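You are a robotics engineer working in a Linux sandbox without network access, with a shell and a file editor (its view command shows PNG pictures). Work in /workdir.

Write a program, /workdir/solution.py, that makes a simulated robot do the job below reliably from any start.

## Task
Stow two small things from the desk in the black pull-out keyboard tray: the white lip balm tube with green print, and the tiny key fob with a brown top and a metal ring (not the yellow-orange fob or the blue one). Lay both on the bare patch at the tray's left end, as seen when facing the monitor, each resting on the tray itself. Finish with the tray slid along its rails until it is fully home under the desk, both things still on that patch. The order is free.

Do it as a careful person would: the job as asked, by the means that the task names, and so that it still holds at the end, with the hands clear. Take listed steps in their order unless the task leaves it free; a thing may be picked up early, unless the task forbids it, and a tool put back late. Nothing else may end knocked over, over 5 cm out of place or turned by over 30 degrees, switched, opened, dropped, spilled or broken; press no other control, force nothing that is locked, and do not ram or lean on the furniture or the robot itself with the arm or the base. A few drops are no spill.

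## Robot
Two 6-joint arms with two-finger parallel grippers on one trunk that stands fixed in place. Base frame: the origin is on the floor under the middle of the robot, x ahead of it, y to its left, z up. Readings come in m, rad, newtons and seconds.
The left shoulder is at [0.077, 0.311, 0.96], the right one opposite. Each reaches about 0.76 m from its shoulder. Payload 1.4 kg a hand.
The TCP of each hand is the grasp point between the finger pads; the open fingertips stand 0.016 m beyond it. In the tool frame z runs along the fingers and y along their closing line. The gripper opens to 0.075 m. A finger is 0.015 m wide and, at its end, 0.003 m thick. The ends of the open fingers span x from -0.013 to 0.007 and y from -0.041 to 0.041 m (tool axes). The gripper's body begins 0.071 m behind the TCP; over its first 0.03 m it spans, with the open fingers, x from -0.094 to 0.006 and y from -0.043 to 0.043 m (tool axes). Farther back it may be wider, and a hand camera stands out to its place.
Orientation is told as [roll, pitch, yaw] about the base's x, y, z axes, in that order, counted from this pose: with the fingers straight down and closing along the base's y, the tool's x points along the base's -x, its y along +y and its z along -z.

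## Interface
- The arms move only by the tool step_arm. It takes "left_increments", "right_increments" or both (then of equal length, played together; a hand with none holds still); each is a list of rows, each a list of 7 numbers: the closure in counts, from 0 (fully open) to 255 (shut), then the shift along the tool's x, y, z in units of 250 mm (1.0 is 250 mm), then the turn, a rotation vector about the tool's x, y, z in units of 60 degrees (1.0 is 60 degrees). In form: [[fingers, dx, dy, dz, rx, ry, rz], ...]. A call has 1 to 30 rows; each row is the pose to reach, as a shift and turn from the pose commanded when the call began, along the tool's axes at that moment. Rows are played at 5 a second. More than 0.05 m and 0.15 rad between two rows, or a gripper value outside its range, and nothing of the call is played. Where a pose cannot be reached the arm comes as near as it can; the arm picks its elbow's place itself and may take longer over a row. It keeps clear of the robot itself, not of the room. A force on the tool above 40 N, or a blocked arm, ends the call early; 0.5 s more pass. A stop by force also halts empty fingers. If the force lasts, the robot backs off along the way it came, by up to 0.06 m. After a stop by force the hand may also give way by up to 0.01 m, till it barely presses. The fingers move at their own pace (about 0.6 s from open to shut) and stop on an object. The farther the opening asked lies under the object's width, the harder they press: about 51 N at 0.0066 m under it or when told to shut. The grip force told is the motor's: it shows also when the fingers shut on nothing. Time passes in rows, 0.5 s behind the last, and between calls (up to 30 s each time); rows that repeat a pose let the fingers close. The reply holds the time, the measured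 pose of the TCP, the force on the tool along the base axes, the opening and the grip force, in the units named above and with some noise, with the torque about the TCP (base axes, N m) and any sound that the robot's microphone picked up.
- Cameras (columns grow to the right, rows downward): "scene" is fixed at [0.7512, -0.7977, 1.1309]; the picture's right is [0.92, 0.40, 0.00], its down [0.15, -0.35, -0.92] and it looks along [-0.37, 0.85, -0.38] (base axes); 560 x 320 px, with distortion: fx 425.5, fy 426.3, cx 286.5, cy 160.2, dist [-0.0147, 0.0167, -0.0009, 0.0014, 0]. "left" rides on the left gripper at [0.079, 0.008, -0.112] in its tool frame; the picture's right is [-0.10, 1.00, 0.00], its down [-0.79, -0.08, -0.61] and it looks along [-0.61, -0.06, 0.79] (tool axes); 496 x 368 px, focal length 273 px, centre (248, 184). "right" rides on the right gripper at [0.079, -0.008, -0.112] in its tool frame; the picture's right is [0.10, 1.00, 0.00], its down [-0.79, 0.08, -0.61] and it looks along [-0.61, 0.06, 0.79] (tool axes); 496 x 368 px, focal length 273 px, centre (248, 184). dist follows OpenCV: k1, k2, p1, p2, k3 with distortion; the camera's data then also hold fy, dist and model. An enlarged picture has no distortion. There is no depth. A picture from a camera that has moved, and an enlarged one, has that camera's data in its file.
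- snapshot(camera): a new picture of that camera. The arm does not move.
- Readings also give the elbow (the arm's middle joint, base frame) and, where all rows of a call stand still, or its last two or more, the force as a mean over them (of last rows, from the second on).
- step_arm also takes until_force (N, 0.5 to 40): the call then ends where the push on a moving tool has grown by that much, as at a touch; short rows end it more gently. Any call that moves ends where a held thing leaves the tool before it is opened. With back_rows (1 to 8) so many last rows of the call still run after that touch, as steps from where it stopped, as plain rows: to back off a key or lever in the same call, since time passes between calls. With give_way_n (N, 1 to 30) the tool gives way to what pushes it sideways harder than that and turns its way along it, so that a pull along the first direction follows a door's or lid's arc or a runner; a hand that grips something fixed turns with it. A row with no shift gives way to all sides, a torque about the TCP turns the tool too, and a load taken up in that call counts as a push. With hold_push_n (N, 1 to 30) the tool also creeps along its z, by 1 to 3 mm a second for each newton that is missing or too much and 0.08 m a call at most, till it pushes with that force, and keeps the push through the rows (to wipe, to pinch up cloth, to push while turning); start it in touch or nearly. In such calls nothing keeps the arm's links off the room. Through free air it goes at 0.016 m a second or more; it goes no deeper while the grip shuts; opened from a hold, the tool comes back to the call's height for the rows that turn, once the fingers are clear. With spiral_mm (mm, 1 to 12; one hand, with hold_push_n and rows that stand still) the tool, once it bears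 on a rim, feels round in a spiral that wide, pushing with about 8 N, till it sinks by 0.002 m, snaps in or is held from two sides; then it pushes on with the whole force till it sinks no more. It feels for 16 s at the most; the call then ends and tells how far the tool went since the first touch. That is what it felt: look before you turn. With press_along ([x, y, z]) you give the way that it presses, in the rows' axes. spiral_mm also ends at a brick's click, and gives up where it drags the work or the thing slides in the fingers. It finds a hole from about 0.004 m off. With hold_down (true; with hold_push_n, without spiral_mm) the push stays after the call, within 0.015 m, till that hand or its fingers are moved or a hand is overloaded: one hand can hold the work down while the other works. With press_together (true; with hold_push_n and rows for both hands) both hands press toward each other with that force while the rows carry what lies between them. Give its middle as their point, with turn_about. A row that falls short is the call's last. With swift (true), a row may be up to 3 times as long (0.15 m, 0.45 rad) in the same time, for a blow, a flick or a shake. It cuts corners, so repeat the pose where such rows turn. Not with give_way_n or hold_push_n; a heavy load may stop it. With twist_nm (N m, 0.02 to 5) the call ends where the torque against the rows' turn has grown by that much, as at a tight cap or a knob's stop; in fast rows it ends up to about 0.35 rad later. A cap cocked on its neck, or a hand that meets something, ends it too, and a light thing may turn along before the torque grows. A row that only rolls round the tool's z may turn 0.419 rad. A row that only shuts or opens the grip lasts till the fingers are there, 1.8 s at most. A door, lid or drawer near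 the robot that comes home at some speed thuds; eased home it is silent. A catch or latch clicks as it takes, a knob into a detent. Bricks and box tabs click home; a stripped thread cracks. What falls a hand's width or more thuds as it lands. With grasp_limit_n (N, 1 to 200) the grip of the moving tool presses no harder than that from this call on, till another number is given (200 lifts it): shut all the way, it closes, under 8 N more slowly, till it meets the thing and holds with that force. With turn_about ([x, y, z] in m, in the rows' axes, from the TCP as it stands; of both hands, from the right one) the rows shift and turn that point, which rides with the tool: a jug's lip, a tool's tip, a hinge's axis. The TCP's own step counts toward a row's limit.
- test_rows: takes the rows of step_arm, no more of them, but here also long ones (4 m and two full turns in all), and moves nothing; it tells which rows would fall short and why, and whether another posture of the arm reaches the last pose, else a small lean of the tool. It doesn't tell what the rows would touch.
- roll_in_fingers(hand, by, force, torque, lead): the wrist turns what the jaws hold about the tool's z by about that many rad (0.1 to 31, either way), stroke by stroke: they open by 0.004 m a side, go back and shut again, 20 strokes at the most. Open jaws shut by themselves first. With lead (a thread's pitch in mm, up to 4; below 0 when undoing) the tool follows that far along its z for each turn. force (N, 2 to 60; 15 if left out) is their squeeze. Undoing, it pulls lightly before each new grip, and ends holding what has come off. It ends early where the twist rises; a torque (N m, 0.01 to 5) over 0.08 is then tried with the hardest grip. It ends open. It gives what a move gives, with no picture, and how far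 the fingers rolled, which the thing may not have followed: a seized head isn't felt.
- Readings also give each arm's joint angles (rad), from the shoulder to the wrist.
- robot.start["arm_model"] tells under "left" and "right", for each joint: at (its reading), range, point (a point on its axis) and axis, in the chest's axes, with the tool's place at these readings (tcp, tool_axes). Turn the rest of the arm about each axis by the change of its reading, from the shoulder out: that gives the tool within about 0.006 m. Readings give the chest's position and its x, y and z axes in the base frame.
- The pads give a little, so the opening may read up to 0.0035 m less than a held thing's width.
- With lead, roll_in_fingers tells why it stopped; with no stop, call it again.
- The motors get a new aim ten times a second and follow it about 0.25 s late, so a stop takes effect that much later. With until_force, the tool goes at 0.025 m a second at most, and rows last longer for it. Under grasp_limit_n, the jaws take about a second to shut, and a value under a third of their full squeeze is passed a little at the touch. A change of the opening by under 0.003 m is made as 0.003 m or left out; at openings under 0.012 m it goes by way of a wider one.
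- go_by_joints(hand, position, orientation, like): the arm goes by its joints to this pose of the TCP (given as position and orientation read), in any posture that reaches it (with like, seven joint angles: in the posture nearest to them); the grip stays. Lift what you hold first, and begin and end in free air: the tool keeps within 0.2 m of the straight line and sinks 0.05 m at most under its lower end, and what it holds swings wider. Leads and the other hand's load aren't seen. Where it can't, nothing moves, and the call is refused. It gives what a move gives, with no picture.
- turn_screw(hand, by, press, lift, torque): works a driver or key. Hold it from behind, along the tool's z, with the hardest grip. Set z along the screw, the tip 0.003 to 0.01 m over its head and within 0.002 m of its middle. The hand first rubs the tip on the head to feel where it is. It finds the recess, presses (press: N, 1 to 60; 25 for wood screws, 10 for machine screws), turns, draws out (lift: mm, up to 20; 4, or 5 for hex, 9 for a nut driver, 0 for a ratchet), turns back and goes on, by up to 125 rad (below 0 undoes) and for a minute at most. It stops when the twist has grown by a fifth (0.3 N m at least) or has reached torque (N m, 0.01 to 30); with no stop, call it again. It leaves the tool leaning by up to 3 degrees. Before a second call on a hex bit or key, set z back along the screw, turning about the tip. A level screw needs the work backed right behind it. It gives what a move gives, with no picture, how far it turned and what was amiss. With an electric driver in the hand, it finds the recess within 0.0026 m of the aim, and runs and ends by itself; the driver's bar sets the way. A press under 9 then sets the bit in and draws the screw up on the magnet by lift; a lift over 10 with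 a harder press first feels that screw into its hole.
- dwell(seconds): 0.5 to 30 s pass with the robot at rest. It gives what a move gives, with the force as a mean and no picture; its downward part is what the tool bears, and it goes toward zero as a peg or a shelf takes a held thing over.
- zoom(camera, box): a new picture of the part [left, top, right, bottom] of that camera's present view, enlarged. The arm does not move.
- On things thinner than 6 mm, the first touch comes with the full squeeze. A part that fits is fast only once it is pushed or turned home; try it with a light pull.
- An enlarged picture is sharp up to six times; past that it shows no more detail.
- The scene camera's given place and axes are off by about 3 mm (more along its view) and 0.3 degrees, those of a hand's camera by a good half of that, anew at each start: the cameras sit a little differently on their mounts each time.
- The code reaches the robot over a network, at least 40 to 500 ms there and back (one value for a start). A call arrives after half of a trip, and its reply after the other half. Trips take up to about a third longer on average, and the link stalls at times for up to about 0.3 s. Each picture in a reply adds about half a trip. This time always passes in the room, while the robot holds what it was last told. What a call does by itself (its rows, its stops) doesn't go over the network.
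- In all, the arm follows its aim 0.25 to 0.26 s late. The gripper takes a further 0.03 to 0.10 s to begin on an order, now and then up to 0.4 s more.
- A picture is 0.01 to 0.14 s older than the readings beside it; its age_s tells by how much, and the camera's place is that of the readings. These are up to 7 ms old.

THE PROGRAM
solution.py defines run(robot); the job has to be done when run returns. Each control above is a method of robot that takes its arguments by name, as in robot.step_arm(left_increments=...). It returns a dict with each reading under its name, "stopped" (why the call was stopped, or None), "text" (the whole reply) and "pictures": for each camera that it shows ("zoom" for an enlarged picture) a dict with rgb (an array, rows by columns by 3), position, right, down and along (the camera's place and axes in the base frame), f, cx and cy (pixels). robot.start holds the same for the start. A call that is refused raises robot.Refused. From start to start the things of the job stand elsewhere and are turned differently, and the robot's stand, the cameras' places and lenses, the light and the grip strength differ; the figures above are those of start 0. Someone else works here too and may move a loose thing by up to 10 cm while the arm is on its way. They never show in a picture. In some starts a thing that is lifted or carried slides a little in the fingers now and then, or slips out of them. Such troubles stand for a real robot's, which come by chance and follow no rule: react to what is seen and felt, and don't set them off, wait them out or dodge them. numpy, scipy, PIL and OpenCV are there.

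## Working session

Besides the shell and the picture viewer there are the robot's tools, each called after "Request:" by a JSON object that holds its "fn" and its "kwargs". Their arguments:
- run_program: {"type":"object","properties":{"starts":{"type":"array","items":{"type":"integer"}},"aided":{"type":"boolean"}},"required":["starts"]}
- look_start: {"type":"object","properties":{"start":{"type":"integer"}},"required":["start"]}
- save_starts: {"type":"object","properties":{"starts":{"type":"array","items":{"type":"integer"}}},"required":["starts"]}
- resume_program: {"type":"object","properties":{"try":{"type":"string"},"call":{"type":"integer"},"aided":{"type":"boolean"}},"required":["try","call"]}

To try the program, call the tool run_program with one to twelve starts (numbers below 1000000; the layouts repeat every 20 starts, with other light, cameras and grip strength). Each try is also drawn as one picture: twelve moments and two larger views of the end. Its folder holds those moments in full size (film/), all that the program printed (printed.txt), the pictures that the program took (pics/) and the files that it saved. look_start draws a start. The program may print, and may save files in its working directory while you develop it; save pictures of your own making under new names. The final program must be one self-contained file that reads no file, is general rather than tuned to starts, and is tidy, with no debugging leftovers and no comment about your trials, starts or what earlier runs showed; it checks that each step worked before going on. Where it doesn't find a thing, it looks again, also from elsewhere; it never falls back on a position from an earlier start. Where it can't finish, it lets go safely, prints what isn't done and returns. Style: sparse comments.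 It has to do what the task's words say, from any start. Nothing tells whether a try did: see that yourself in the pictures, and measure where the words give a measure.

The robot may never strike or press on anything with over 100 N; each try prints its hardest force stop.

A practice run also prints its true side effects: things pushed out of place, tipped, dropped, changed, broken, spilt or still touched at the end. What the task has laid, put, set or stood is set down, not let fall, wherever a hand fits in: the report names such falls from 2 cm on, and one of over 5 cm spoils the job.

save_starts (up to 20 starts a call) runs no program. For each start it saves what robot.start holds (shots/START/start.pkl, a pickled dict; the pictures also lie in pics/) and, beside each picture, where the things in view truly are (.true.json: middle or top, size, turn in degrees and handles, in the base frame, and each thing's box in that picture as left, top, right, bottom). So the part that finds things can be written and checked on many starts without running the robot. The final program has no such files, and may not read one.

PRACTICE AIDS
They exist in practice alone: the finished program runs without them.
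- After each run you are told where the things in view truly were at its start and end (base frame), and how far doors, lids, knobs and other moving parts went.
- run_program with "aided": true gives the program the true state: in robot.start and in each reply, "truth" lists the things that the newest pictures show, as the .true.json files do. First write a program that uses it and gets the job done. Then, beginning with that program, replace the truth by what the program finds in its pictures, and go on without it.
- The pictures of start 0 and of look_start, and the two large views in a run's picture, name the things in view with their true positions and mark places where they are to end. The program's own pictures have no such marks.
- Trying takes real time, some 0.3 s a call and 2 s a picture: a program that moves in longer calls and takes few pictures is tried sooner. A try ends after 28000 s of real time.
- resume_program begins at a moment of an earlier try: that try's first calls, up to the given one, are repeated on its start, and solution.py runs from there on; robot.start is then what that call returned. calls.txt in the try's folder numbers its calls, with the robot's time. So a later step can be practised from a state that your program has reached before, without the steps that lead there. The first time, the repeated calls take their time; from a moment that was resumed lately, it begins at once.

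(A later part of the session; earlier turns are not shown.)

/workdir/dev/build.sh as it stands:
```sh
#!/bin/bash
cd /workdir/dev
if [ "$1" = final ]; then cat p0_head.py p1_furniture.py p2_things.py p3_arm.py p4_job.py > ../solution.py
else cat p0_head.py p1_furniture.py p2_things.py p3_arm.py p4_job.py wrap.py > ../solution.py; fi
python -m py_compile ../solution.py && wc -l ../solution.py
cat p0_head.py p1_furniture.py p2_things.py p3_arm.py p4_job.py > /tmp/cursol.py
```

```bash
cd /workdir; for s in 101 103 108; do echo == $s; sed -n '/feel_tray/,$p' runs/019_start$s/trace.txt | sed 's/  push //; s/ tray None//; s/<function.*>, //' | cut -c1-110; done
```

```text
== 101
[118 t170.2] feel_tray() -> 0.5659525619697579
[119] @[ 0.039  -0.1508  0.6096](90,56,0) d[ 1. -2. -4.] F[1. 1. 2.]
[120] @[ 0.0406 -0.1518  0.5674](89,56,-0) d[-1. -1. -1.] F[0. 1. 3.]
[120 t174.4] settle([ 0.04  -0.153  0.566](90,56,0)) -> True @[ 0.0406 -0.1518  0.5674](89,56,-0) d[-1. -1. -1
   aside lip balm S(-0.0131 -0.0399 88 lv0.5680 sc0.87 L0)
   aside key fob S(0.0256 -0.0390 155 lv0.5680 sc0.96 L0)
[121 t174.4] undisturbed() -> True
[122 t177.5] travel([-0.27  0.02  0.88](20,15,0)) -> True @[-0.267   0.0181  0.8831](19,15,0) d[-3.  2. -3.] F
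[123] @[ 0.043  -0.1453  0.5688](90,56,1) d[-3. -2. -4.] F[ 1. -1.  2.]
[124] @[ 0.0426 -0.1379  0.5681](91,57,1) d[-3. -3. -5.] F[1. 0. 2.]
[125] @[ 0.0401 -0.1362  0.5672](90,56,0) d[-0.  1. -3.] F[ 1. -1.  1.]
[126] @[ 0.0391 -0.1315  0.565 ](90,56,-0) d[1. 2. 1.] F[ 0. -2. -1.]
[127] @[ 0.0381 -0.1276  0.5658](90,56,-1) d[2. 5. 3.] F[-1. -2. -2.]
[128] @[ 0.038  -0.125   0.5645](89,55,-1) d[2. 8. 5.] F[ 0. -4. -0.]
[129] @[ 0.0378 -0.1247  0.5611](88,54,-2) d[ 2. 14.  3.] F[ 0. -8.  7.]
[130] @[ 0.0375 -0.1242  0.5597](87,53,-2) d[ 2. 19. 12.] F[ 0. -5.  1.]
[131] @[ 0.0372 -0.1239  0.5599](86,52,-3) d[ 3. 25. 17.] F[ 1. -6. -1.]
[132] @[ 0.0372 -0.1235  0.5602](86,51,-3) d[ 3. 31. 20.] F[ 1. -8. -0.]
[133] @[ 0.0368 -0.1232  0.56  ](85,50,-3) d[ 3. 36. 21.] F[  2. -12.   3.]
[134] @[ 0.0362 -0.1226  0.5588](84,49,-3) d[ 4. 42. 24.] F[  1. -11.   4.]
[135] @[ 0.0356 -0.1222  0.5575](84,48,-4) d[ 4. 47. 28.] F[  0. -13.   6.]
[136] @[ 0.0352 -0.1217  0.5567](83,47,-4) d[ 5. 53. 32.] F[  1. -14.   2.]
[137] @[ 0.0347 -0.1212  0.5551](83,46,-4) d[ 5. 58. 36.] F[  1. -14.   5.]
[138] @[ 0.0345 -0.1209  0.5549](83,45,-4) d[ 6. 64. 39.] F[  1. -16.   6.]
[139] @[ 0.0338 -0.1205  0.5531](82,43,-4) d[ 6. 70. 43.] F[  2. -15.   2.]
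[140] @[ 0.0328 -0.1193  0.5512](82,42,-4) d[ 7. 74. 48.] F[ -0. -16.   5.]
[141] @[ 0.0326 -0.1193  0.5513](82,41,-4) d[ 7. 80. 51.] F[  2. -18.   7.]
[142] @[ 0.0329 -0.1184  0.5514](81,41,-5) d[ 7. 85. 53.] F[  1. -20.  10.]
[143] @[ 0.0324 -0.1137  0.5514](81,41,-5) d[ 8. 87. 54.] F[  0. -21.  10.]
[144] @[ 0.0321 -0.1083  0.5515](81,40,-5) d[ 8. 87. 54.] F[  1. -21.  11.]
[145] @[ 0.0323 -0.1034  0.5513](81,40,-6) d[ 8. 88. 55.] F[ -0. -22.  17.]
[146] @[ 0.0321 -0.0772  0.5513](80,43,-6) d[ 8. 82. 55.] F[ -1. -22.  16.]
[147] @[ 0.0316 -0.0494  0.551 ](79,46,-8) d[ 8. 74. 54.] F[ -1. -22.  18.]
[148] @[ 0.0316 -0.0212  0.5512](79,52,-9) d[ 8. 66. 52.] F[ -2. -23.  17.]
[149] @[0.0316 0.0083 0.5506](79,57,-11) d[ 8. 57. 50.] F[ -2. -23.  19.]
[150] @[0.0331 0.0326 0.5476](79,61,-12) d[ 7. 52. 51.] F[ -2. -23.  15.]
[150 t235.6] push(0.5659525619697579) -> False
[151] @[ 0.0416 -0.0079  0.5533](90,68,-0) d[-2. -5. -6.] F[-1.  2.  1.]
[152] @[ 0.0376 -0.0152  0.5632](88,67,-2) d[2. 3. 7.] F[-0.  3. -5.]
[153] @[ 0.0388 -0.0139  0.5704](89,68,-1) d[4. 4. 6.] F[ 0.  2. -5.]
[153 t241.5] settle([ 0.04   -0.0124  0.57  ](90,68,0)) -> True @[ 0.0388 -0.0139  0.5704](89,68,-1) d[4. 4. 6
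[154] @[ 0.0434 -0.0037  0.5746](90,69,1) d[-1.  0. -2.] F[-1. -1.  2.]
[155] @[0.0459 0.018  0.5708](91,72,1) d[-4. -2. -5.] F[-0. -2.  5.]
[156] @[0.0454 0.0284 0.5724](91,74,1) d[-3.  8. -3.] F[ -2. -11.  11.]
[157] @[0.0453 0.0393 0.5724](88,75,-3) d[-3. 17. -1.] F[ -3. -20.  16.]
[158] @[0.0452 0.0575 0.5732](87,76,-5) d[-3. 19.  5.] F[ -3. -22.  15.]
[159] @[0.045  0.0789 0.5737](86,78,-6) d[-3. 17.  5.] F[ -1. -22.  14.]
[160] @[0.0445 0.101  0.5737](85,81,-7) d[-2. 15.  3.] F[ -3. -23.  16.]
[161] @[0.0447 0.1038 0.5736](86,82,-6) d[-2. 16.  2.] F[ -2. -21.  13.]
[162] @[0.0444 0.1081 0.5739](87,82,-5) d[-2. 14.  2.] F[ -3. -21.  13.]
[163] @[0.0445 0.111  0.5737](87,82,-5) d[-2. 14.  1.] F[ -2. -22.  14.]
[164] @[0.0445 0.1138 0.5738](87,82,-5) d[-2. 15.  1.] F[ -2. -21.  12.]
   !! 165 ['heard: thud']
[165] @[0.0444 0.1184 0.5739](87,82,-5) d[-2. 13.  1.] F[ -2. -22.  12.]
   !! 166 ['stopped in row 5 (right hand): the force on the tool passed its limit at 40 N (the readings are fr
[166] @[0.0441 0.1176 0.5758](88,83,-5) d[0. 0. 0.] F[ 1.  0. -2.]
[166 t267.6] push(0.5699525619697579) -> True
[167] @[0.0366 0.0681 0.5635](85,76,-4) d[ 3.  4. 12.] F[ 1.  2. -4.]
[168] @[ 0.0355 -0.0495  0.5655](88,62,-2) d[4. 1. 4.] F[ 1.  1. -2.]
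Done: the key fob and the lip balm lie on the patch, and the tray is home.
== 103
[127 t164.8] feel_tray() -> 0.5615051885485737
[128] @[ 0.0403 -0.1507  0.604 ](90,56,0) d[-0. -2. -2.] F[0. 2. 1.]
[129] @[ 0.0411 -0.1518  0.5635](90,56,-0) d[-1. -1. -2.] F[0. 1. 2.]
[130] @[ 0.0398 -0.1526  0.5623](90,56,0) d[-1. -2. -3.] F[-1.  0.  2.]
[130 t169.4] settle([ 0.04   -0.153   0.5615](90,56,0)) -> True @[ 0.0398 -0.1526  0.5623](90,56,0) d[-1. -2. 
   aside lip balm S(-0.0203 -0.0283 88 lv0.5680 sc0.87 L0)
   aside key fob S(0.0309 -0.0324 174 lv0.5680 sc0.92 L0)
[131 t169.4] undisturbed() -> True
[132 t172.2] travel([-0.27  0.02  0.88](20,15,0)) -> True @[-0.2688  0.0188  0.8804](20,15,0) d[-1.  1. -0.] F
[133] @[ 0.0401 -0.1493  0.5622](91,56,1) d[-1.  1. -1.] F[-1. -1. -1.]
[134] @[ 0.0383 -0.1457  0.5608](90,56,0) d[1. 4. 1.] F[-0. -1. -1.]
[135] @[ 0.0369 -0.1407  0.562 ](90,56,0) d[2. 5. 3.] F[-0. -1. -2.]
[136] @[ 0.0378 -0.1349  0.5611](90,56,0) d[1. 5. 3.] F[ 0. -1. -2.]
[137] @[ 0.0383 -0.1279  0.563 ](90,56,0) d[1. 4. 2.] F[-1. -2. -4.]
[138] @[ 0.0375 -0.1254  0.5623](90,56,-0) d[1. 7. 0.] F[ 0. -5.  3.]
[139] @[ 0.0374 -0.1248  0.5625](89,55,-1) d[ 2. 13.  3.] F[ 0. -8.  2.]
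[140] @[ 0.0372 -0.1246  0.5622](88,55,-1) d[ 2. 18.  3.] F[ -1. -15.  10.]
[141] @[ 0.0368 -0.1242  0.5627](87,54,-2) d[ 2. 24.  7.] F[ -0. -16.  11.]
[142] @[ 0.0365 -0.1239  0.5629](86,52,-3) d[ 2. 30. 10.] F[  0. -17.  12.]
[143] @[ 0.0364 -0.1233  0.5628](85,52,-3) d[ 3. 35. 12.] F[ -0. -19.  15.]
[144] @[ 0.036  -0.1222  0.5629](85,51,-3) d[ 3. 40. 13.] F[ -1. -22.  18.]
[145] @[ 0.0361 -0.1166  0.5628](85,51,-3) d[ 3. 40. 15.] F[ -0. -22.  18.]
[146] @[ 0.0362 -0.1105  0.5628](85,51,-3) d[ 3. 40. 15.] F[ -1. -20.  19.]
[147] @[ 0.0364 -0.1044  0.5632](84,52,-4) d[ 3. 40. 14.] F[ -0. -20.  17.]
[148] @[ 0.0364 -0.0833  0.5622](84,54,-5) d[ 2. 39. 15.] F[ -1. -21.  21.]
[149] @[ 0.0371 -0.0603  0.562 ](84,57,-5) d[ 2. 36. 16.] F[ -1. -21.  20.]
[150] @[ 0.0377 -0.038   0.5615](84,60,-6) d[ 1. 34. 16.] F[ -1. -22.  18.]
[151] @[ 0.0383 -0.0168  0.561 ](83,63,-6) d[ 1. 33. 16.] F[ -3. -23.  18.]
[152] @[0.0384 0.006  0.5601](84,66,-7) d[ 1. 30. 17.] F[ -3. -24.  20.]
[153] @[0.0388 0.0275 0.5602](84,69,-7) d[ 0. 28. 17.] F[ -2. -23.  15.]
[154] @[0.039  0.0504 0.5595](84,72,-7) d[-0. 25. 17.] F[ -3. -25.  19.]
[155] @[0.0395 0.0713 0.5594](85,75,-7) d[-1. 24. 17.] F[ -3. -23.  13.]
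[156] @[0.0396 0.0925 0.559 ](84,78,-7) d[-1. 23. 17.] F[ -2. -23.  15.]
[157] @[0.04   0.0991 0.559 ](84,79,-7) d[-1. 23. 17.] F[ -3. -22.  14.]
[158] @[0.0402 0.102  0.5591](85,80,-7) d[-1. 23. 16.] F[ -3. -22.  14.]
[159] @[0.0399 0.105  0.559 ](85,80,-6) d[-1. 23. 16.] F[ -3. -24.  13.]
[160] @[0.0402 0.1087 0.5589](85,80,-6) d[-1. 22. 17.] F[ -4. -25.  16.]
[161] @[0.04   0.1122 0.5592](85,80,-6) d[-1. 22. 16.] F[ -3. -23.  13.]
[162] @[0.0402 0.1153 0.5591](85,80,-6) d[-1. 22. 15.] F[ -4. -24.  13.]
[163] @[0.0401 0.118  0.5589](85,80,-6) d[-1. 22. 16.] F[ -4. -25.  14.]
   !! 164 ['stopped in row 3 (right hand): the force on the tool passed its limit at 40 N (the readings are fr
[164] @[0.04   0.117  0.5607](86,81,-6) d[0. 0. 0.] F[ 0. -1.  1.]
[164 t230.2] push(0.5615051885485737) -> True
[165] @[0.0338 0.0682 0.5493](85,76,-4) d[ 6.  4. 11.] F[ 1.  1. -6.]
[166] @[ 0.0336 -0.0516  0.5538](88,63,-1) d[6. 4. 8.] F[-0.  1. -3.]
Done: the key fob and the lip balm lie on the patch, and the tray is home.
== 108
[115 t205.9] feel_tray() -> 0.5648412663747875 cpu1.3
[116] @[ 0.1432 -0.1522  0.6079](90,64,1) d[-3. -1. -3.] F[-0.  0.  3.]
[117] @[ 0.1427 -0.1532  0.5668](90,64,0) d[-3.  0. -2.] F[ 1. -0.  3.]
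[118] @[ 0.1409 -0.1535  0.565 ](91,64,1) d[-4.  1. -2.] F[ 2. -1.  2.]
[118 t212.8] settle([ 0.14   -0.153   0.5648](90,64,-0)) -> True @[ 0.1409 -0.1535  0.565 ](91,64,1) d[-4.  1.
   aside lip balm S(0.0011 -0.0389 86 lv0.5680 sc0.81 L0)
   aside key fob S(0.0504 -0.0409 -6 lv0.5680 sc0.90 L0)
[119 t212.8] undisturbed() -> True
[120 t216.5] travel([-0.27  0.02  0.88](20,15,0)) -> True @[-0.269   0.0178  0.8782](19,15,0) d[-1.  2.  2.] F
[121] @[ 0.1392 -0.1473  0.5662](90,64,0) d[-2.  1. -1.] F[ 1. -0.  1.]
[122] @[ 0.139  -0.1399  0.5671](90,64,0) d[-2. -1. -3.] F[ 1. -2.  3.]
[123] @[ 0.1391 -0.1342  0.5658](90,64,0) d[-2. -1. -3.] F[ 0. -2.  5.]
[124] @[ 0.138  -0.1295  0.5668](90,64,0) d[-1.  1. -3.] F[ 1. -1. -0.]
[125] @[ 0.1384 -0.1239  0.5667](90,64,-0) d[-1.  1. -3.] F[ 1. -2.  3.]
[126] @[ 0.1381 -0.1232  0.5668](87,64,-2) d[-1.  6. -3.] F[ 2. -7.  6.]
[127] @[ 0.1379 -0.1225  0.567 ](85,64,-3) d[-1. 12.  0.] F[ -0. -11.   5.]
[128] @[ 0.1374 -0.1219  0.5671](84,63,-5) d[-0. 17.  2.] F[ -0. -15.   7.]
[129] @[ 0.1371 -0.1215  0.5675](82,63,-5) d[ 0. 23.  5.] F[ -1. -16.   6.]
[130] @[ 0.137  -0.1203  0.5679](81,62,-6) d[ 0. 28.  8.] F[ -2. -18.   9.]
[131] @[ 0.1364 -0.1161  0.5676](81,61,-6) d[ 1. 29. 10.] F[ -1. -20.  11.]
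[132] @[ 0.1365 -0.1123  0.568 ](81,61,-6) d[ 1. 32. 11.] F[ -2. -19.  11.]
[133] @[ 0.1362 -0.107   0.5678](79,61,-8) d[ 1. 32. 11.] F[ -2. -20.  14.]
[134] @[ 0.1362 -0.1032  0.568 ](78,61,-8) d[ 1. 34. 11.] F[ -1. -20.  14.]
[135] @[ 0.1358 -0.081   0.5678](77,63,-10) d[ 1. 32. 12.] F[ -2. -20.  14.]
[136] @[ 0.1357 -0.0609  0.5679](77,65,-11) d[ 2. 32. 11.] F[ -1. -20.  14.]
[137] @[ 0.1354 -0.0399  0.5678](76,67,-12) d[ 2. 31. 11.] F[ -2. -20.  14.]
[138] @[ 0.1356 -0.0191  0.5678](76,70,-13) d[ 2. 30. 11.] F[ -1. -21.  12.]
[139] @[0.1356 0.0014 0.5675](76,72,-13) d[ 2. 30. 11.] F[ -2. -20.  13.]
[140] @[0.1353 0.0209 0.5676](75,74,-14) d[ 2. 30. 11.] F[ -3. -20.  14.]
[141] @[0.1351 0.0421 0.5677](75,76,-15) d[ 2. 29. 11.] F[ -4. -21.  14.]
[142] @[0.1352 0.0644 0.5676](76,79,-15) d[ 2. 27. 11.] F[ -2. -20.  10.]
[143] @[0.1348 0.085  0.5677](76,81,-16) d[ 3. 26. 10.] F[ -4. -21.  13.]
[144] @[0.1347 0.091  0.5678](76,82,-16) d[ 3. 26. 10.] F[ -3. -21.  12.]
[145] @[0.1349 0.0982 0.5679](77,83,-15) d[ 2. 25. 10.] F[ -2. -19.   9.]
[146] @[0.1344 0.1038 0.5676](76,83,-16) d[ 3. 25.  9.] F[ -4. -21.  12.]
[147] @[0.1346 0.106  0.5676](77,83,-15) d[ 3. 26. 10.] F[ -4. -22.  12.]
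[148] @[0.1346 0.1091 0.5676](76,83,-16) d[ 3. 26. 10.] F[ -4. -21.  13.]
[149] @[0.1347 0.1122 0.5676](77,83,-16) d[ 3. 26. 10.] F[ -5. -22.  12.]
[150] @[0.1347 0.1157 0.5677](77,83,-16) d[ 3. 26. 10.] F[ -6. -22.  16.]
[151] @[0.1344 0.1193 0.5676](78,84,-15) d[ 3. 25. 10.] F[ -4. -21.  13.]
[152] @[0.1346 0.1195 0.5676](77,84,-15) d[ 3. 28. 10.] F[ -5. -25.  16.]
   !! 153 ['stopped in row 6 (right hand): the force on the tool passed its limit at 40 N (the readings are fr
[153] @[0.1321 0.1176 0.5695](78,85,-15) d[0. 0. 0.] F[ 1. -2.  0.]
[153 t291.9] push(0.5648412663747875) -> True
[154] @[0.1343 0.0729 0.561 ](82,80,-7) d[ 6. -0.  8.] F[-0.  1. -3.]
[155] @[ 0.1351 -0.0473  0.5594](87,69,-2) d[ 5. -1.  5.] F[-1.  1. -4.]
Done: the key fob and the lip balm lie on the patch, and the tray is home.
```

```bash
cd /workdir/dev; ./build.sh; ls ../runs/019_start100
```

```text
1268 ../solution.py
calls.txt
film
film.png
log.pkl
pics
printed.txt
solution.py
trace.txt
views.pkl
```

Request:
{"fn": "run_program", "kwargs": {"starts": [109,110,111,112,113,114,115,116,117,118,119]}}

```text
start 109: the program ran to its end; ended at 245 s after 172 calls; force stops 0; side effects: none; picture: runs/020_start109/film.png
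truly, at the start (base frame, m): lip balm middle [0.432, 0.205, 0.715], turned -45.0 degrees; keyboard tray top [0.451, -0.012, 0.568], turned -45.0 degrees; brown key fob middle [0.391, 0.272, 0.712], turned -61.0 degrees; keyboard tray middle [0.678, -0.178, 0.558], slid to 0.24 (shut 0.0, open 0.24); brown key fob's button middle [0.406, 0.267, 0.72], slid to -0.0 (shut 0.0, open 0.004); lip balm cap middle [0.413, 0.186, 0.715], turned -45.0 degrees; white remote's on button middle [0.573, 0.284, 0.723], slid to -0.0 (shut 0.0, open 0.001); white remote's cooler button middle [0.588, 0.27, 0.723], slid to -0.0 (shut 0.0, open 0.001); white remote's warmer button middle [0.593, 0.286, 0.723], slid to -0.0 (shut 0.0, open 0.001); white remote's mode button middle [0.608, 0.272, 0.723], slid to -0.0 (shut 0.0, open 0.001); microphone boom swivel middle [0.479, 0.548, 0.977], turned to -0.0 degrees (shut 0.0, open 60.0); white remote control middle [0.624, 0.267, 0.715], turned 72.0 degrees; microphone boom wing knob middle [0.458, 0.568, 0.979], turned to 0.0 degrees (shut 0.0, open 90.0); microphone boom middle [0.506, 0.563, 1.003], turned to -0.0 degrees (shut 0.0, open 35.0); left clamp knob middle [0.477, 0.127, 0.637], turned to 0.0 degrees (shut 0.0, open 90.0); left speaker grille middle [0.697, 0.43, 0.849], turned -44.0 degrees
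truly, at the end (base frame, m): lip balm middle [0.585, 0.161, 0.576], turned -44.0 degrees; brown key fob middle [0.598, 0.125, 0.573], turned -152.0 degrees; keyboard tray middle [0.848, -0.008, 0.558], slid to -0.0 (shut 0.0, open 0.24); left clamp knob middle [0.477, 0.127, 0.637], turned to 0.0 degrees (shut 0.0, open 90.0); left ctrl key middle [0.631, 0.059, 0.593], slid to -0.0 (shut 0.0, open 0.004); system key middle [0.648, 0.042, 0.593], slid to -0.0 (shut 0.0, open 0.004); brown key fob's button middle [0.593, 0.11, 0.581], slid to -0.0 (shut 0.0, open 0.004); left Alt key middle [0.664, 0.025, 0.593], slid to -0.0 (shut 0.0, open 0.004); lip balm cap middle [0.567, 0.141, 0.576], turned -44.0 degrees; left shift key middle [0.651, 0.065, 0.594], slid to -0.0 (shut 0.0, open 0.004); Z key middle [0.673, 0.043, 0.594], slid to -0.0 (shut 0.0, open 0.004); X key middle [0.686, 0.03, 0.594], slid to -0.0 (shut 0.0, open 0.004); caps lock key middle [0.661, 0.082, 0.595], slid to -0.0 (shut 0.0, open 0.004); C key middle [0.7, 0.016, 0.594], slid to -0.0 (shut 0.0, open 0.004); space key middle [0.715, -0.026, 0.593], slid to -0.0 (shut 0.0, open 0.004); A key middle [0.68, 0.064, 0.595], slid to -0.0 (shut 0.0, open 0.004)
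truly, parts that move: keyboard tray slides from 0 (shut) to 240 (open) mm: 240 at the start, -0 to 240 on the way, -0 at the end; brown key fob's button slides from 0 (shut) to 4 (open) mm: -0 at the start, -0 to -0 on the way, -0 at the end; white remote's on button slides from 0 (shut) to 1 (open) mm: -0 at the start, -0 to -0 on the way, -0 at the end; white remote's cooler button slides from 0 (shut) to 1 (open) mm: -0 at the start, -0 to -0 on the way, -0 at the end; white remote's warmer button slides from 0 (shut) to 1 (open) mm: -0 at the start, -0 to -0 on the way, -0 at the end; white remote's mode button slides from 0 (shut) to 1 (open) mm: -0 at the start, -0 to -0 on the way, -0 at the end; microphone boom swivel turns from 0 (shut) to 60 (open) degrees: -0 at the start, -0 to -0 on the way, -0 at the end; microphone boom wing knob turns from 0 (shut) to 90 (open) degrees: 0 at the start, 0 to 0 on the way, 0 at the end
Done: the key fob and the lip balm lie on the patch, and the tray is home.

start 110: the program ran to its end; ended at 222 s after 162 calls; force stops 1, the hardest at 40 N; side effects: none; picture: runs/020_start110/film.png
truly, at the start (base frame, m): lip balm middle [0.396, 0.169, 0.715], turned -45.0 degrees; keyboard tray top [0.416, -0.048, 0.568], turned -45.0 degrees; brown key fob middle [0.436, 0.284, 0.712], turned 82.0 degrees; keyboard tray middle [0.643, -0.213, 0.558], slid to 0.24 (shut 0.0, open 0.24); lip balm cap middle [0.378, 0.15, 0.715], turned -45.0 degrees; brown key fob's button middle [0.428, 0.297, 0.72], slid to -0.0 (shut 0.0, open 0.004); white remote's on button middle [0.538, 0.248, 0.723], slid to -0.0 (shut 0.0, open 0.001); white remote's cooler button middle [0.552, 0.234, 0.723], slid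 to -0.0 (shut 0.0, open 0.001); left ctrl key middle [0.426, -0.146, 0.593], slid to -0.0 (shut 0.0, open 0.004); microphone boom middle [0.471, 0.527, 1.003], turned to -0.0 degrees (shut 0.0, open 35.0); left shift key middle [0.446, -0.14, 0.594], slid to -0.0 (shut 0.0, open 0.004); caps lock key middle [0.456, -0.123, 0.595], slid to -0.0 (shut 0.0, open 0.004); system key middle [0.443, -0.163, 0.593], slid to -0.0 (shut 0.0, open 0.004); Tab key middle [0.468, -0.108, 0.597], slid to -0.0 (shut 0.0, open 0.004); tick key middle [0.478, -0.091, 0.598], slid to -0.0 (shut 0.0, open 0.004); A key middle [0.475, -0.142, 0.595], slid to -0.0 (shut 0.0, open 0.004)
truly, at the end (base frame, m): lip balm middle [0.55, 0.128, 0.576], turned -46.0 degrees; keyboard tray top [0.586, 0.122, 0.568], turned -45.0 degrees; brown key fob middle [0.56, 0.08, 0.573], turned 44.0 degrees; keyboard tray middle [0.813, -0.044, 0.558], slid to -0.0 (shut 0.0, open 0.24); space key middle [0.679, -0.061, 0.593], slid to -0.0 (shut 0.0, open 0.004); left Alt key middle [0.629, -0.011, 0.593], slid to -0.0 (shut 0.0, open 0.004); right Alt key middle [0.729, -0.112, 0.593], slid to -0.0 (shut 0.0, open 0.004); system key middle [0.612, 0.006, 0.593], slid to -0.0 (shut 0.0, open 0.004); B key middle [0.691, -0.046, 0.594], slid to -0.0 (shut 0.0, open 0.004); V key middle [0.678, -0.033, 0.594], slid to -0.0 (shut 0.0, open 0.004); N key middle [0.704, -0.06, 0.594], slid to -0.0 (shut 0.0, open 0.004); C key middle [0.664, -0.019, 0.594], slid to -0.0 (shut 0.0, open 0.004); Fn key middle [0.746, -0.129, 0.593], slid to -0.0 (shut 0.0, open 0.004); left ctrl key middle [0.596, 0.023, 0.593], slid to -0.0 (shut 0.0, open 0.004); M key middle [0.718, -0.073, 0.594], slid to -0.0 (shut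 0.0, open 0.004); X key middle [0.651, -0.006, 0.594], slid to -0.0 (shut 0.0, open 0.004)
truly, parts that move: keyboard tray slides from 0 (shut) to 240 (open) mm: 240 at the start, -0 to 240 on the way, -0 at the end; brown key fob's button slides from 0 (shut) to 4 (open) mm: -0 at the start, -0 to -0 on the way, -0 at the end; white remote's on button slides from 0 (shut) to 1 (open) mm: -0 at the start, -0 to -0 on the way, -0 at the end; white remote's cooler button slides from 0 (shut) to 1 (open) mm: -0 at the start, -0 to -0 on the way, -0 at the end; left ctrl key slides from 0 (shut) to 4 (open) mm: -0 at the start, -0 to -0 on the way, -0 at the end; microphone boom turns from 0 (shut) to 35 (open) degrees: -0 at the start, -0 to -0 on the way, -0 at the end; left shift key slides from 0 (shut) to 4 (open) mm: -0 at the start, -0 to -0 on the way, -0 at the end; caps lock key slides from 0 (shut) to 4 (open) mm: -0 at the start, -0 to -0 on the way, -0 at the end
   !! 159 ['heard: thud']
   !! 160 ['stopped in row 6 (right hand): the force on the tool passed its limit at 40 N (the readings are fr
Done: the key fob and the lip balm lie on the patch, and the tray is home.

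start 111: the program ran to its end; ended at 254 s after 164 calls; force stops 0; side effects: none; picture: runs/020_start111/film.png
truly, at the start (base frame, m): lip balm middle [0.432, 0.205, 0.715], turned -45.0 degrees; keyboard tray top [0.451, -0.012, 0.568], turned -45.0 degrees; brown key fob middle [0.414, 0.402, 0.712], turned -111.0 degrees; keyboard tray middle [0.678, -0.178, 0.558], slid to 0.24 (shut 0.0, open 0.24); lip balm cap middle [0.413, 0.186, 0.715], turned -45.0 degrees; brown key fob's button middle [0.419, 0.387, 0.72], slid to -0.0 (shut 0.0, open 0.004); white remote's on button middle [0.573, 0.284, 0.723], slid to -0.0 (shut 0.0, open 0.001); white remote's cooler button middle [0.588, 0.27, 0.723], slid to -0.0 (shut 0.0, open 0.001); left clamp knob middle [0.477, 0.127, 0.637], turned to 0.0 degrees (shut 0.0, open 90.0); white remote's warmer button middle [0.593, 0.286, 0.723], slid to -0.0 (shut 0.0, open 0.001); white remote's mode button middle [0.608, 0.272, 0.723], slid to -0.0 (shut 0.0, open 0.001); white remote control middle [0.624, 0.267, 0.715], turned 72.0 degrees; microphone boom middle [0.506, 0.563, 1.003], turned to -0.0 degrees (shut 0.0, open 35.0); left ctrl key middle [0.462, -0.111, 0.593], slid to -0.0 (shut 0.0, open 0.004); microphone stand middle [0.501, 0.562, 0.834], turned -45.0 degrees; left shift key middle [0.482, -0.104, 0.594], slid to -0.0 (shut 0.0, open 0.004)
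truly, at the end (base frame, m): lip balm middle [0.575, 0.154, 0.576], turned -49.0 degrees; brown key fob middle [0.605, 0.123, 0.573], turned -174.0 degrees; keyboard tray middle [0.848, -0.008, 0.558], slid to -0.0 (shut 0.0, open 0.24); left clamp knob middle [0.477, 0.127, 0.637], turned to 0.0 degrees (shut 0.0, open 90.0); left ctrl key middle [0.631, 0.059, 0.593], slid to -0.0 (shut 0.0, open 0.004); system key middle [0.648, 0.042, 0.593], slid to -0.0 (shut 0.0, open 0.004); lip balm cap middle [0.555, 0.137, 0.576], turned -49.0 degrees; left Alt key middle [0.664, 0.025, 0.593], slid to -0.0 (shut 0.0, open 0.004); brown key fob's button middle [0.595, 0.112, 0.581], slid to -0.0 (shut 0.0, open 0.004); left shift key middle [0.651, 0.065, 0.594], slid to -0.0 (shut 0.0, open 0.004); Z key middle [0.673, 0.043, 0.594], slid to -0.0 (shut 0.0, open 0.004); X key middle [0.686, 0.03, 0.594], slid to -0.0 (shut 0.0, open 0.004); caps lock key middle [0.661, 0.082, 0.595], slid to -0.0 (shut 0.0, open 0.004); C key middle [0.7, 0.016, 0.594], slid to -0.0 (shut 0.0, open 0.004); space key middle [0.715, -0.026, 0.593], slid to -0.0 (shut 0.0, open 0.004); A key middle [0.68, 0.063, 0.595], slid to -0.0 (shut 0.0, open 0.004)
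truly, parts that move: keyboard tray slides from 0 (shut) to 240 (open) mm: 240 at the start, -0 to 240 on the way, -0 at the end; brown key fob's button slides from 0 (shut) to 4 (open) mm: -0 at the start, -0 to -0 on the way, -0 at the end; white remote's on button slides from 0 (shut) to 1 (open) mm: -0 at the start, -0 to -0 on the way, -0 at the end; white remote's cooler button slides from 0 (shut) to 1 (open) mm: -0 at the start, -0 to -0 on the way, -0 at the end; left clamp knob turns from 0 (shut) to 90 (open) degrees: 0 at the start, 0 to 0 on the way, 0 at the end; white remote's warmer button slides from 0 (shut) to 1 (open) mm: -0 at the start, -0 to -0 on the way, -0 at the end; white remote's mode button slides from 0 (shut) to 1 (open) mm: -0 at the start, -0 to -0 on the way, -0 at the end; microphone boom turns from 0 (shut) to 35 (open) degrees: -0 at the start, -0 to -0 on the way, -0 at the end
[147 t222.1] push(<function Job.plan_push.<locals>.<lambda> at 0x7fb1d6f43e20>, 0.5711690034974684) -> False
Done: the key fob and the lip balm lie on the patch, and the tray is home.

start 112: the program ran to its end; ended at 247 s after 160 calls; force stops 0; side effects: none; picture: runs/020_start112/film.png
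truly, at the start (base frame, m): lip balm middle [0.361, 0.134, 0.715], turned -45.0 degrees; keyboard tray top [0.381, -0.083, 0.568], turned -45.0 degrees; brown key fob middle [0.367, 0.346, 0.712], turned -133.0 degrees; keyboard tray middle [0.608, -0.249, 0.558], slid to 0.24 (shut 0.0, open 0.24); lip balm cap middle [0.342, 0.115, 0.715], turned -45.0 degrees; brown key fob's button middle [0.367, 0.331, 0.72], slid to -0.0 (shut 0.0, open 0.004); white remote's on button middle [0.503, 0.213, 0.723], slid to -0.0 (shut 0.0, open 0.001); white remote's cooler button middle [0.517, 0.199, 0.723], slid to -0.0 (shut 0.0, open 0.001); white remote's warmer button middle [0.522, 0.216, 0.723], slid to -0.0 (shut 0.0, open 0.001); white remote's mode button middle [0.537, 0.202, 0.723], slid to -0.0 (shut 0.0, open 0.001); white remote control middle [0.553, 0.197, 0.715], turned 72.0 degrees; microphone boom swivel middle [0.408, 0.477, 0.977], turned to -0.0 degrees (shut 0.0, open 60.0); left clamp knob middle [0.407, 0.056, 0.637], turned to 0.0 degrees (shut 0.0, open 90.0); microphone boom wing knob middle [0.388, 0.497, 0.979], turned to 0.0 degrees (shut 0.0, open 90.0); left speaker grille middle [0.626, 0.359, 0.849], turned -44.0 degrees; microphone boom middle [0.435, 0.492, 1.003], turned to -0.0 degrees (shut 0.0, open 35.0)
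truly, at the end (base frame, m): lip balm middle [0.505, 0.083, 0.576], turned -49.0 degrees; keyboard tray top [0.55, 0.087, 0.568], turned -45.0 degrees; brown key fob middle [0.541, 0.059, 0.573], turned -171.0 degrees; keyboard tray middle [0.777, -0.079, 0.558], slid to -0.0 (shut 0.0, open 0.24); space key middle [0.644, -0.096, 0.593], slid to -0.0 (shut 0.0, open 0.004); right Alt key middle [0.694, -0.147, 0.593], slid to -0.0 (shut 0.0, open 0.004); left Alt key middle [0.594, -0.046, 0.593], slid to -0.0 (shut 0.0, open 0.004); Fn key middle [0.711, -0.164, 0.593], slid to -0.0 (shut 0.0, open 0.004); B key middle [0.656, -0.081, 0.594], slid to -0.0 (shut 0.0, open 0.004); N key middle [0.669, -0.095, 0.594], slid to -0.0 (shut 0.0, open 0.004); V key middle [0.642, -0.068, 0.594], slid to -0.0 (shut 0.0, open 0.004); system key middle [0.577, -0.029, 0.593], slid to -0.0 (shut 0.0, open 0.004); M key middle [0.682, -0.108, 0.594], slid to -0.0 (shut 0.0, open 0.004); C key middle [0.629, -0.054, 0.594], slid to -0.0 (shut 0.0, open 0.004); comma key middle [0.696, -0.122, 0.594], slid to -0.0 (shut 0.0, open 0.004); menu key middle [0.727, -0.181, 0.593], slid to -0.0 (shut 0.0, open 0.004)
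truly, parts that move: keyboard tray slides from 0 (shut) to 240 (open) mm: 240 at the start, -0 to 240 on the way, -0 at the end; brown key fob's button slides from 0 (shut) to 4 (open) mm: -0 at the start, -0 to -0 on the way, -0 at the end; white remote's on button slides from 0 (shut) to 1 (open) mm: -0 at the start, -0 to -0 on the way, -0 at the end; white remote's cooler button slides from 0 (shut) to 1 (open) mm: -0 at the start, -0 to -0 on the way, -0 at the end; white remote's warmer button slides from 0 (shut) to 1 (open) mm: -0 at the start, -0 to -0 on the way, -0 at the end; white remote's mode button slides from 0 (shut) to 1 (open) mm: -0 at the start, -0 to -0 on the way, -0 at the end; microphone boom swivel turns from 0 (shut) to 60 (open) degrees: -0 at the start, -0 to -0 on the way, -0 at the end; left clamp knob turns from 0 (shut) to 90 (open) degrees: 0 at the start, 0 to 0 on the way, 0 at the end
Done: the key fob and the lip balm lie on the patch, and the tray is home.

start 113: the program ran to its end; ended at 389 s after 216 calls; force stops 0; side effects: none; picture: runs/020_start113/film.png
truly, at the start (base frame, m): lip balm middle [0.432, 0.134, 0.715], turned -45.0 degrees; keyboard tray top [0.451, -0.083, 0.568], turned -45.0 degrees; brown key fob middle [0.513, 0.259, 0.712], turned -134.0 degrees; keyboard tray middle [0.678, -0.249, 0.558], slid to 0.24 (shut 0.0, open 0.24); lip balm cap middle [0.413, 0.115, 0.715], turned -45.0 degrees; brown key fob's button middle [0.512, 0.243, 0.72], slid to -0.0 (shut 0.0, open 0.004); white remote's on button middle [0.573, 0.213, 0.723], slid to -0.0 (shut 0.0, open 0.001); white remote's cooler button middle [0.588, 0.199, 0.723], slid to -0.0 (shut 0.0, open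 0.001); white remote's warmer button middle [0.593, 0.216, 0.723], slid to -0.0 (shut 0.0, open 0.001); left clamp knob middle [0.477, 0.056, 0.637], turned to 0.0 degrees (shut 0.0, open 90.0); white remote's mode button middle [0.608, 0.202, 0.723], slid to -0.0 (shut 0.0, open 0.001); white remote control middle [0.624, 0.197, 0.715], turned 72.0 degrees; microphone boom swivel middle [0.479, 0.477, 0.977], turned to -0.0 degrees (shut 0.0, open 60.0); left ctrl key middle [0.462, -0.182, 0.593], slid to -0.0 (shut 0.0, open 0.004); microphone boom wing knob middle [0.458, 0.497, 0.979], turned to 0.0 degrees (shut 0.0, open 90.0); left shift key middle [0.482, -0.175, 0.594], slid to -0.0 (shut 0.0, open 0.004)
truly, at the end (base frame, m): lip balm middle [0.576, 0.093, 0.576], turned -44.0 degrees; keyboard tray top [0.621, 0.087, 0.568], turned -45.0 degrees; brown key fob middle [0.668, 0.128, 0.573], turned -171.0 degrees; keyboard tray middle [0.848, -0.079, 0.558], slid to 0.0 (shut 0.0, open 0.24); system key middle [0.648, -0.029, 0.593], slid to -0.0 (shut 0.0, open 0.004); left ctrl key middle [0.631, -0.012, 0.593], slid to -0.0 (shut 0.0, open 0.004); left Alt key middle [0.664, -0.046, 0.593], slid to -0.0 (shut 0.0, open 0.004); left shift key middle [0.651, -0.005, 0.594], slid to -0.0 (shut 0.0, open 0.004); Z key middle [0.673, -0.027, 0.594], slid to -0.0 (shut 0.0, open 0.004); space key middle [0.715, -0.096, 0.593], slid to -0.0 (shut 0.0, open 0.004); left clamp knob middle [0.477, 0.056, 0.637], turned to 0.0 degrees (shut 0.0, open 90.0); X key middle [0.686, -0.041, 0.594], slid to -0.0 (shut 0.0, open 0.004); C key middle [0.7, -0.054, 0.594], slid to -0.0 (shut 0.0, open 0.004); V key middle [0.713, -0.068, 0.594], slid to -0.0 (shut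 0.0, open 0.004); B key middle [0.726, -0.081, 0.594], slid to -0.0 (shut 0.0, open 0.004); lip balm cap middle [0.558, 0.074, 0.576], turned -44.0 degrees
truly, parts that move: keyboard tray slides from 0 (shut) to 240 (open) mm: 240 at the start, -0 to 240 on the way, 0 at the end; brown key fob's button slides from 0 (shut) to 4 (open) mm: -0 at the start, -0 to -0 on the way, -0 at the end; white remote's on button slides from 0 (shut) to 1 (open) mm: -0 at the start, -0 to -0 on the way, -0 at the end; white remote's cooler button slides from 0 (shut) to 1 (open) mm: -0 at the start, -0 to -0 on the way, -0 at the end; white remote's warmer button slides from 0 (shut) to 1 (open) mm: -0 at the start, -0 to -0 on the way, -0 at the end; left clamp knob turns from 0 (shut) to 90 (open) degrees: 0 at the start, 0 to 0 on the way, 0 at the end; white remote's mode button slides from 0 (shut) to 1 (open) mm: -0 at the start, -0 to -0 on the way, -0 at the end; microphone boom swivel turns from 0 (shut) to 60 (open) degrees: -0 at the start, -0 to -0 on the way, -0 at the end
[148 t244.5] undisturbed() -> False
Done: the key fob and the lip balm lie on the patch, and the tray is home.

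start 114: the program ran to its end; ended at 235 s after 160 calls; force stops 0; side effects: none; picture: runs/020_start114/film.png
truly, at the start (base frame, m): lip balm middle [0.467, 0.099, 0.715], turned -45.0 degrees; keyboard tray top [0.487, -0.119, 0.568], turned -45.0 degrees; brown key fob middle [0.416, 0.157, 0.712], turned -26.0 degrees; keyboard tray middle [0.714, -0.284, 0.558], slid to 0.24 (shut 0.0, open 0.24); brown key fob's button middle [0.431, 0.161, 0.72], slid to -0.0 (shut 0.0, open 0.004); lip balm cap middle [0.448, 0.079, 0.715], turned -45.0 degrees; white remote's on button middle [0.609, 0.177, 0.723], slid to -0.0 (shut 0.0, open 0.001); white remote's cooler button middle [0.623, 0.163, 0.723], slid to -0.0 (shut 0.0, open 0.001); microphone boom swivel middle [0.514, 0.441, 0.977], turned to -0.0 degrees (shut 0.0, open 60.0); white remote's warmer button middle [0.629, 0.18, 0.723], slid to -0.0 (shut 0.0, open 0.001); microphone boom wing knob middle [0.494, 0.462, 0.979], turned to 0.0 degrees (shut 0.0, open 90.0); left clamp knob middle [0.513, 0.021, 0.637], turned to 0.0 degrees (shut 0.0, open 90.0); microphone boom middle [0.542, 0.457, 1.003], turned to -0.0 degrees (shut 0.0, open 35.0); white remote control middle [0.659, 0.161, 0.715], turned 72.0 degrees; microphone stand middle [0.536, 0.456, 0.834], turned -45.0 degrees; left speaker grille middle [0.733, 0.323, 0.849], turned -44.0 degrees
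truly, at the end (base frame, m): lip balm middle [0.621, 0.046, 0.576], turned 127.0 degrees; keyboard tray top [0.656, 0.051, 0.568], turned -45.0 degrees; brown key fob middle [0.63, 0.014, 0.573], turned -168.0 degrees; keyboard tray middle [0.883, -0.114, 0.558], slid to -0.0 (shut 0.0, open 0.24); system key middle [0.683, -0.064, 0.593], slid to -0.0 (shut 0.0, open 0.004); left ctrl key middle [0.666, -0.048, 0.593], slid to -0.0 (shut 0.0, open 0.004); left Alt key middle [0.7, -0.081, 0.593], slid to -0.0 (shut 0.0, open 0.004); brown key fob's button middle [0.621, 0.002, 0.581], slid to -0.0 (shut 0.0, open 0.004); left clamp knob middle [0.513, 0.021, 0.637], turned to 0.0 degrees (shut 0.0, open 90.0); space key middle [0.75, -0.132, 0.593], slid to -0.0 (shut 0.0, open 0.004); left shift key middle [0.687, -0.041, 0.594], slid to -0.0 (shut 0.0, open 0.004); Z key middle [0.708, -0.063, 0.594], slid to -0.0 (shut 0.0, open 0.004); X key middle [0.722, -0.076, 0.594], slid to -0.0 (shut 0.0, open 0.004); C key middle [0.735, -0.09, 0.594], slid to -0.0 (shut 0.0, open 0.004); V key middle [0.748, -0.103, 0.594], slid to -0.0 (shut 0.0, open 0.004); lip balm cap middle [0.599, 0.03, 0.576], turned 127.0 degrees
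truly, parts that move: keyboard tray slides from 0 (shut) to 240 (open) mm: 240 at the start, -0 to 240 on the way, -0 at the end; brown key fob's button slides from 0 (shut) to 4 (open) mm: -0 at the start, -0 to -0 on the way, -0 at the end; white remote's on button slides from 0 (shut) to 1 (open) mm: -0 at the start, -0 to -0 on the way, -0 at the end; white remote's cooler button slides from 0 (shut) to 1 (open) mm: -0 at the start, -0 to -0 on the way, -0 at the end; microphone boom swivel turns from 0 (shut) to 60 (open) degrees: -0 at the start, -0 to -0 on the way, -0 at the end; white remote's warmer button slides from 0 (shut) to 1 (open) mm: -0 at the start, -0 to -0 on the way, -0 at the end; microphone boom wing knob turns from 0 (shut) to 90 (open) degrees: 0 at the start, 0 to 0 on the way, 0 at the end; left clamp knob turns from 0 (shut) to 90 (open) degrees: 0 at the start, 0 to 0 on the way, 0 at the end
   !! 155 ['heard: thud']
Done: the key fob and the lip balm lie on the patch, and the tray is home.

start 115: the program ran to its end; ended at 232 s after 168 calls; force stops 0; side effects: none; picture: runs/020_start115/film.png
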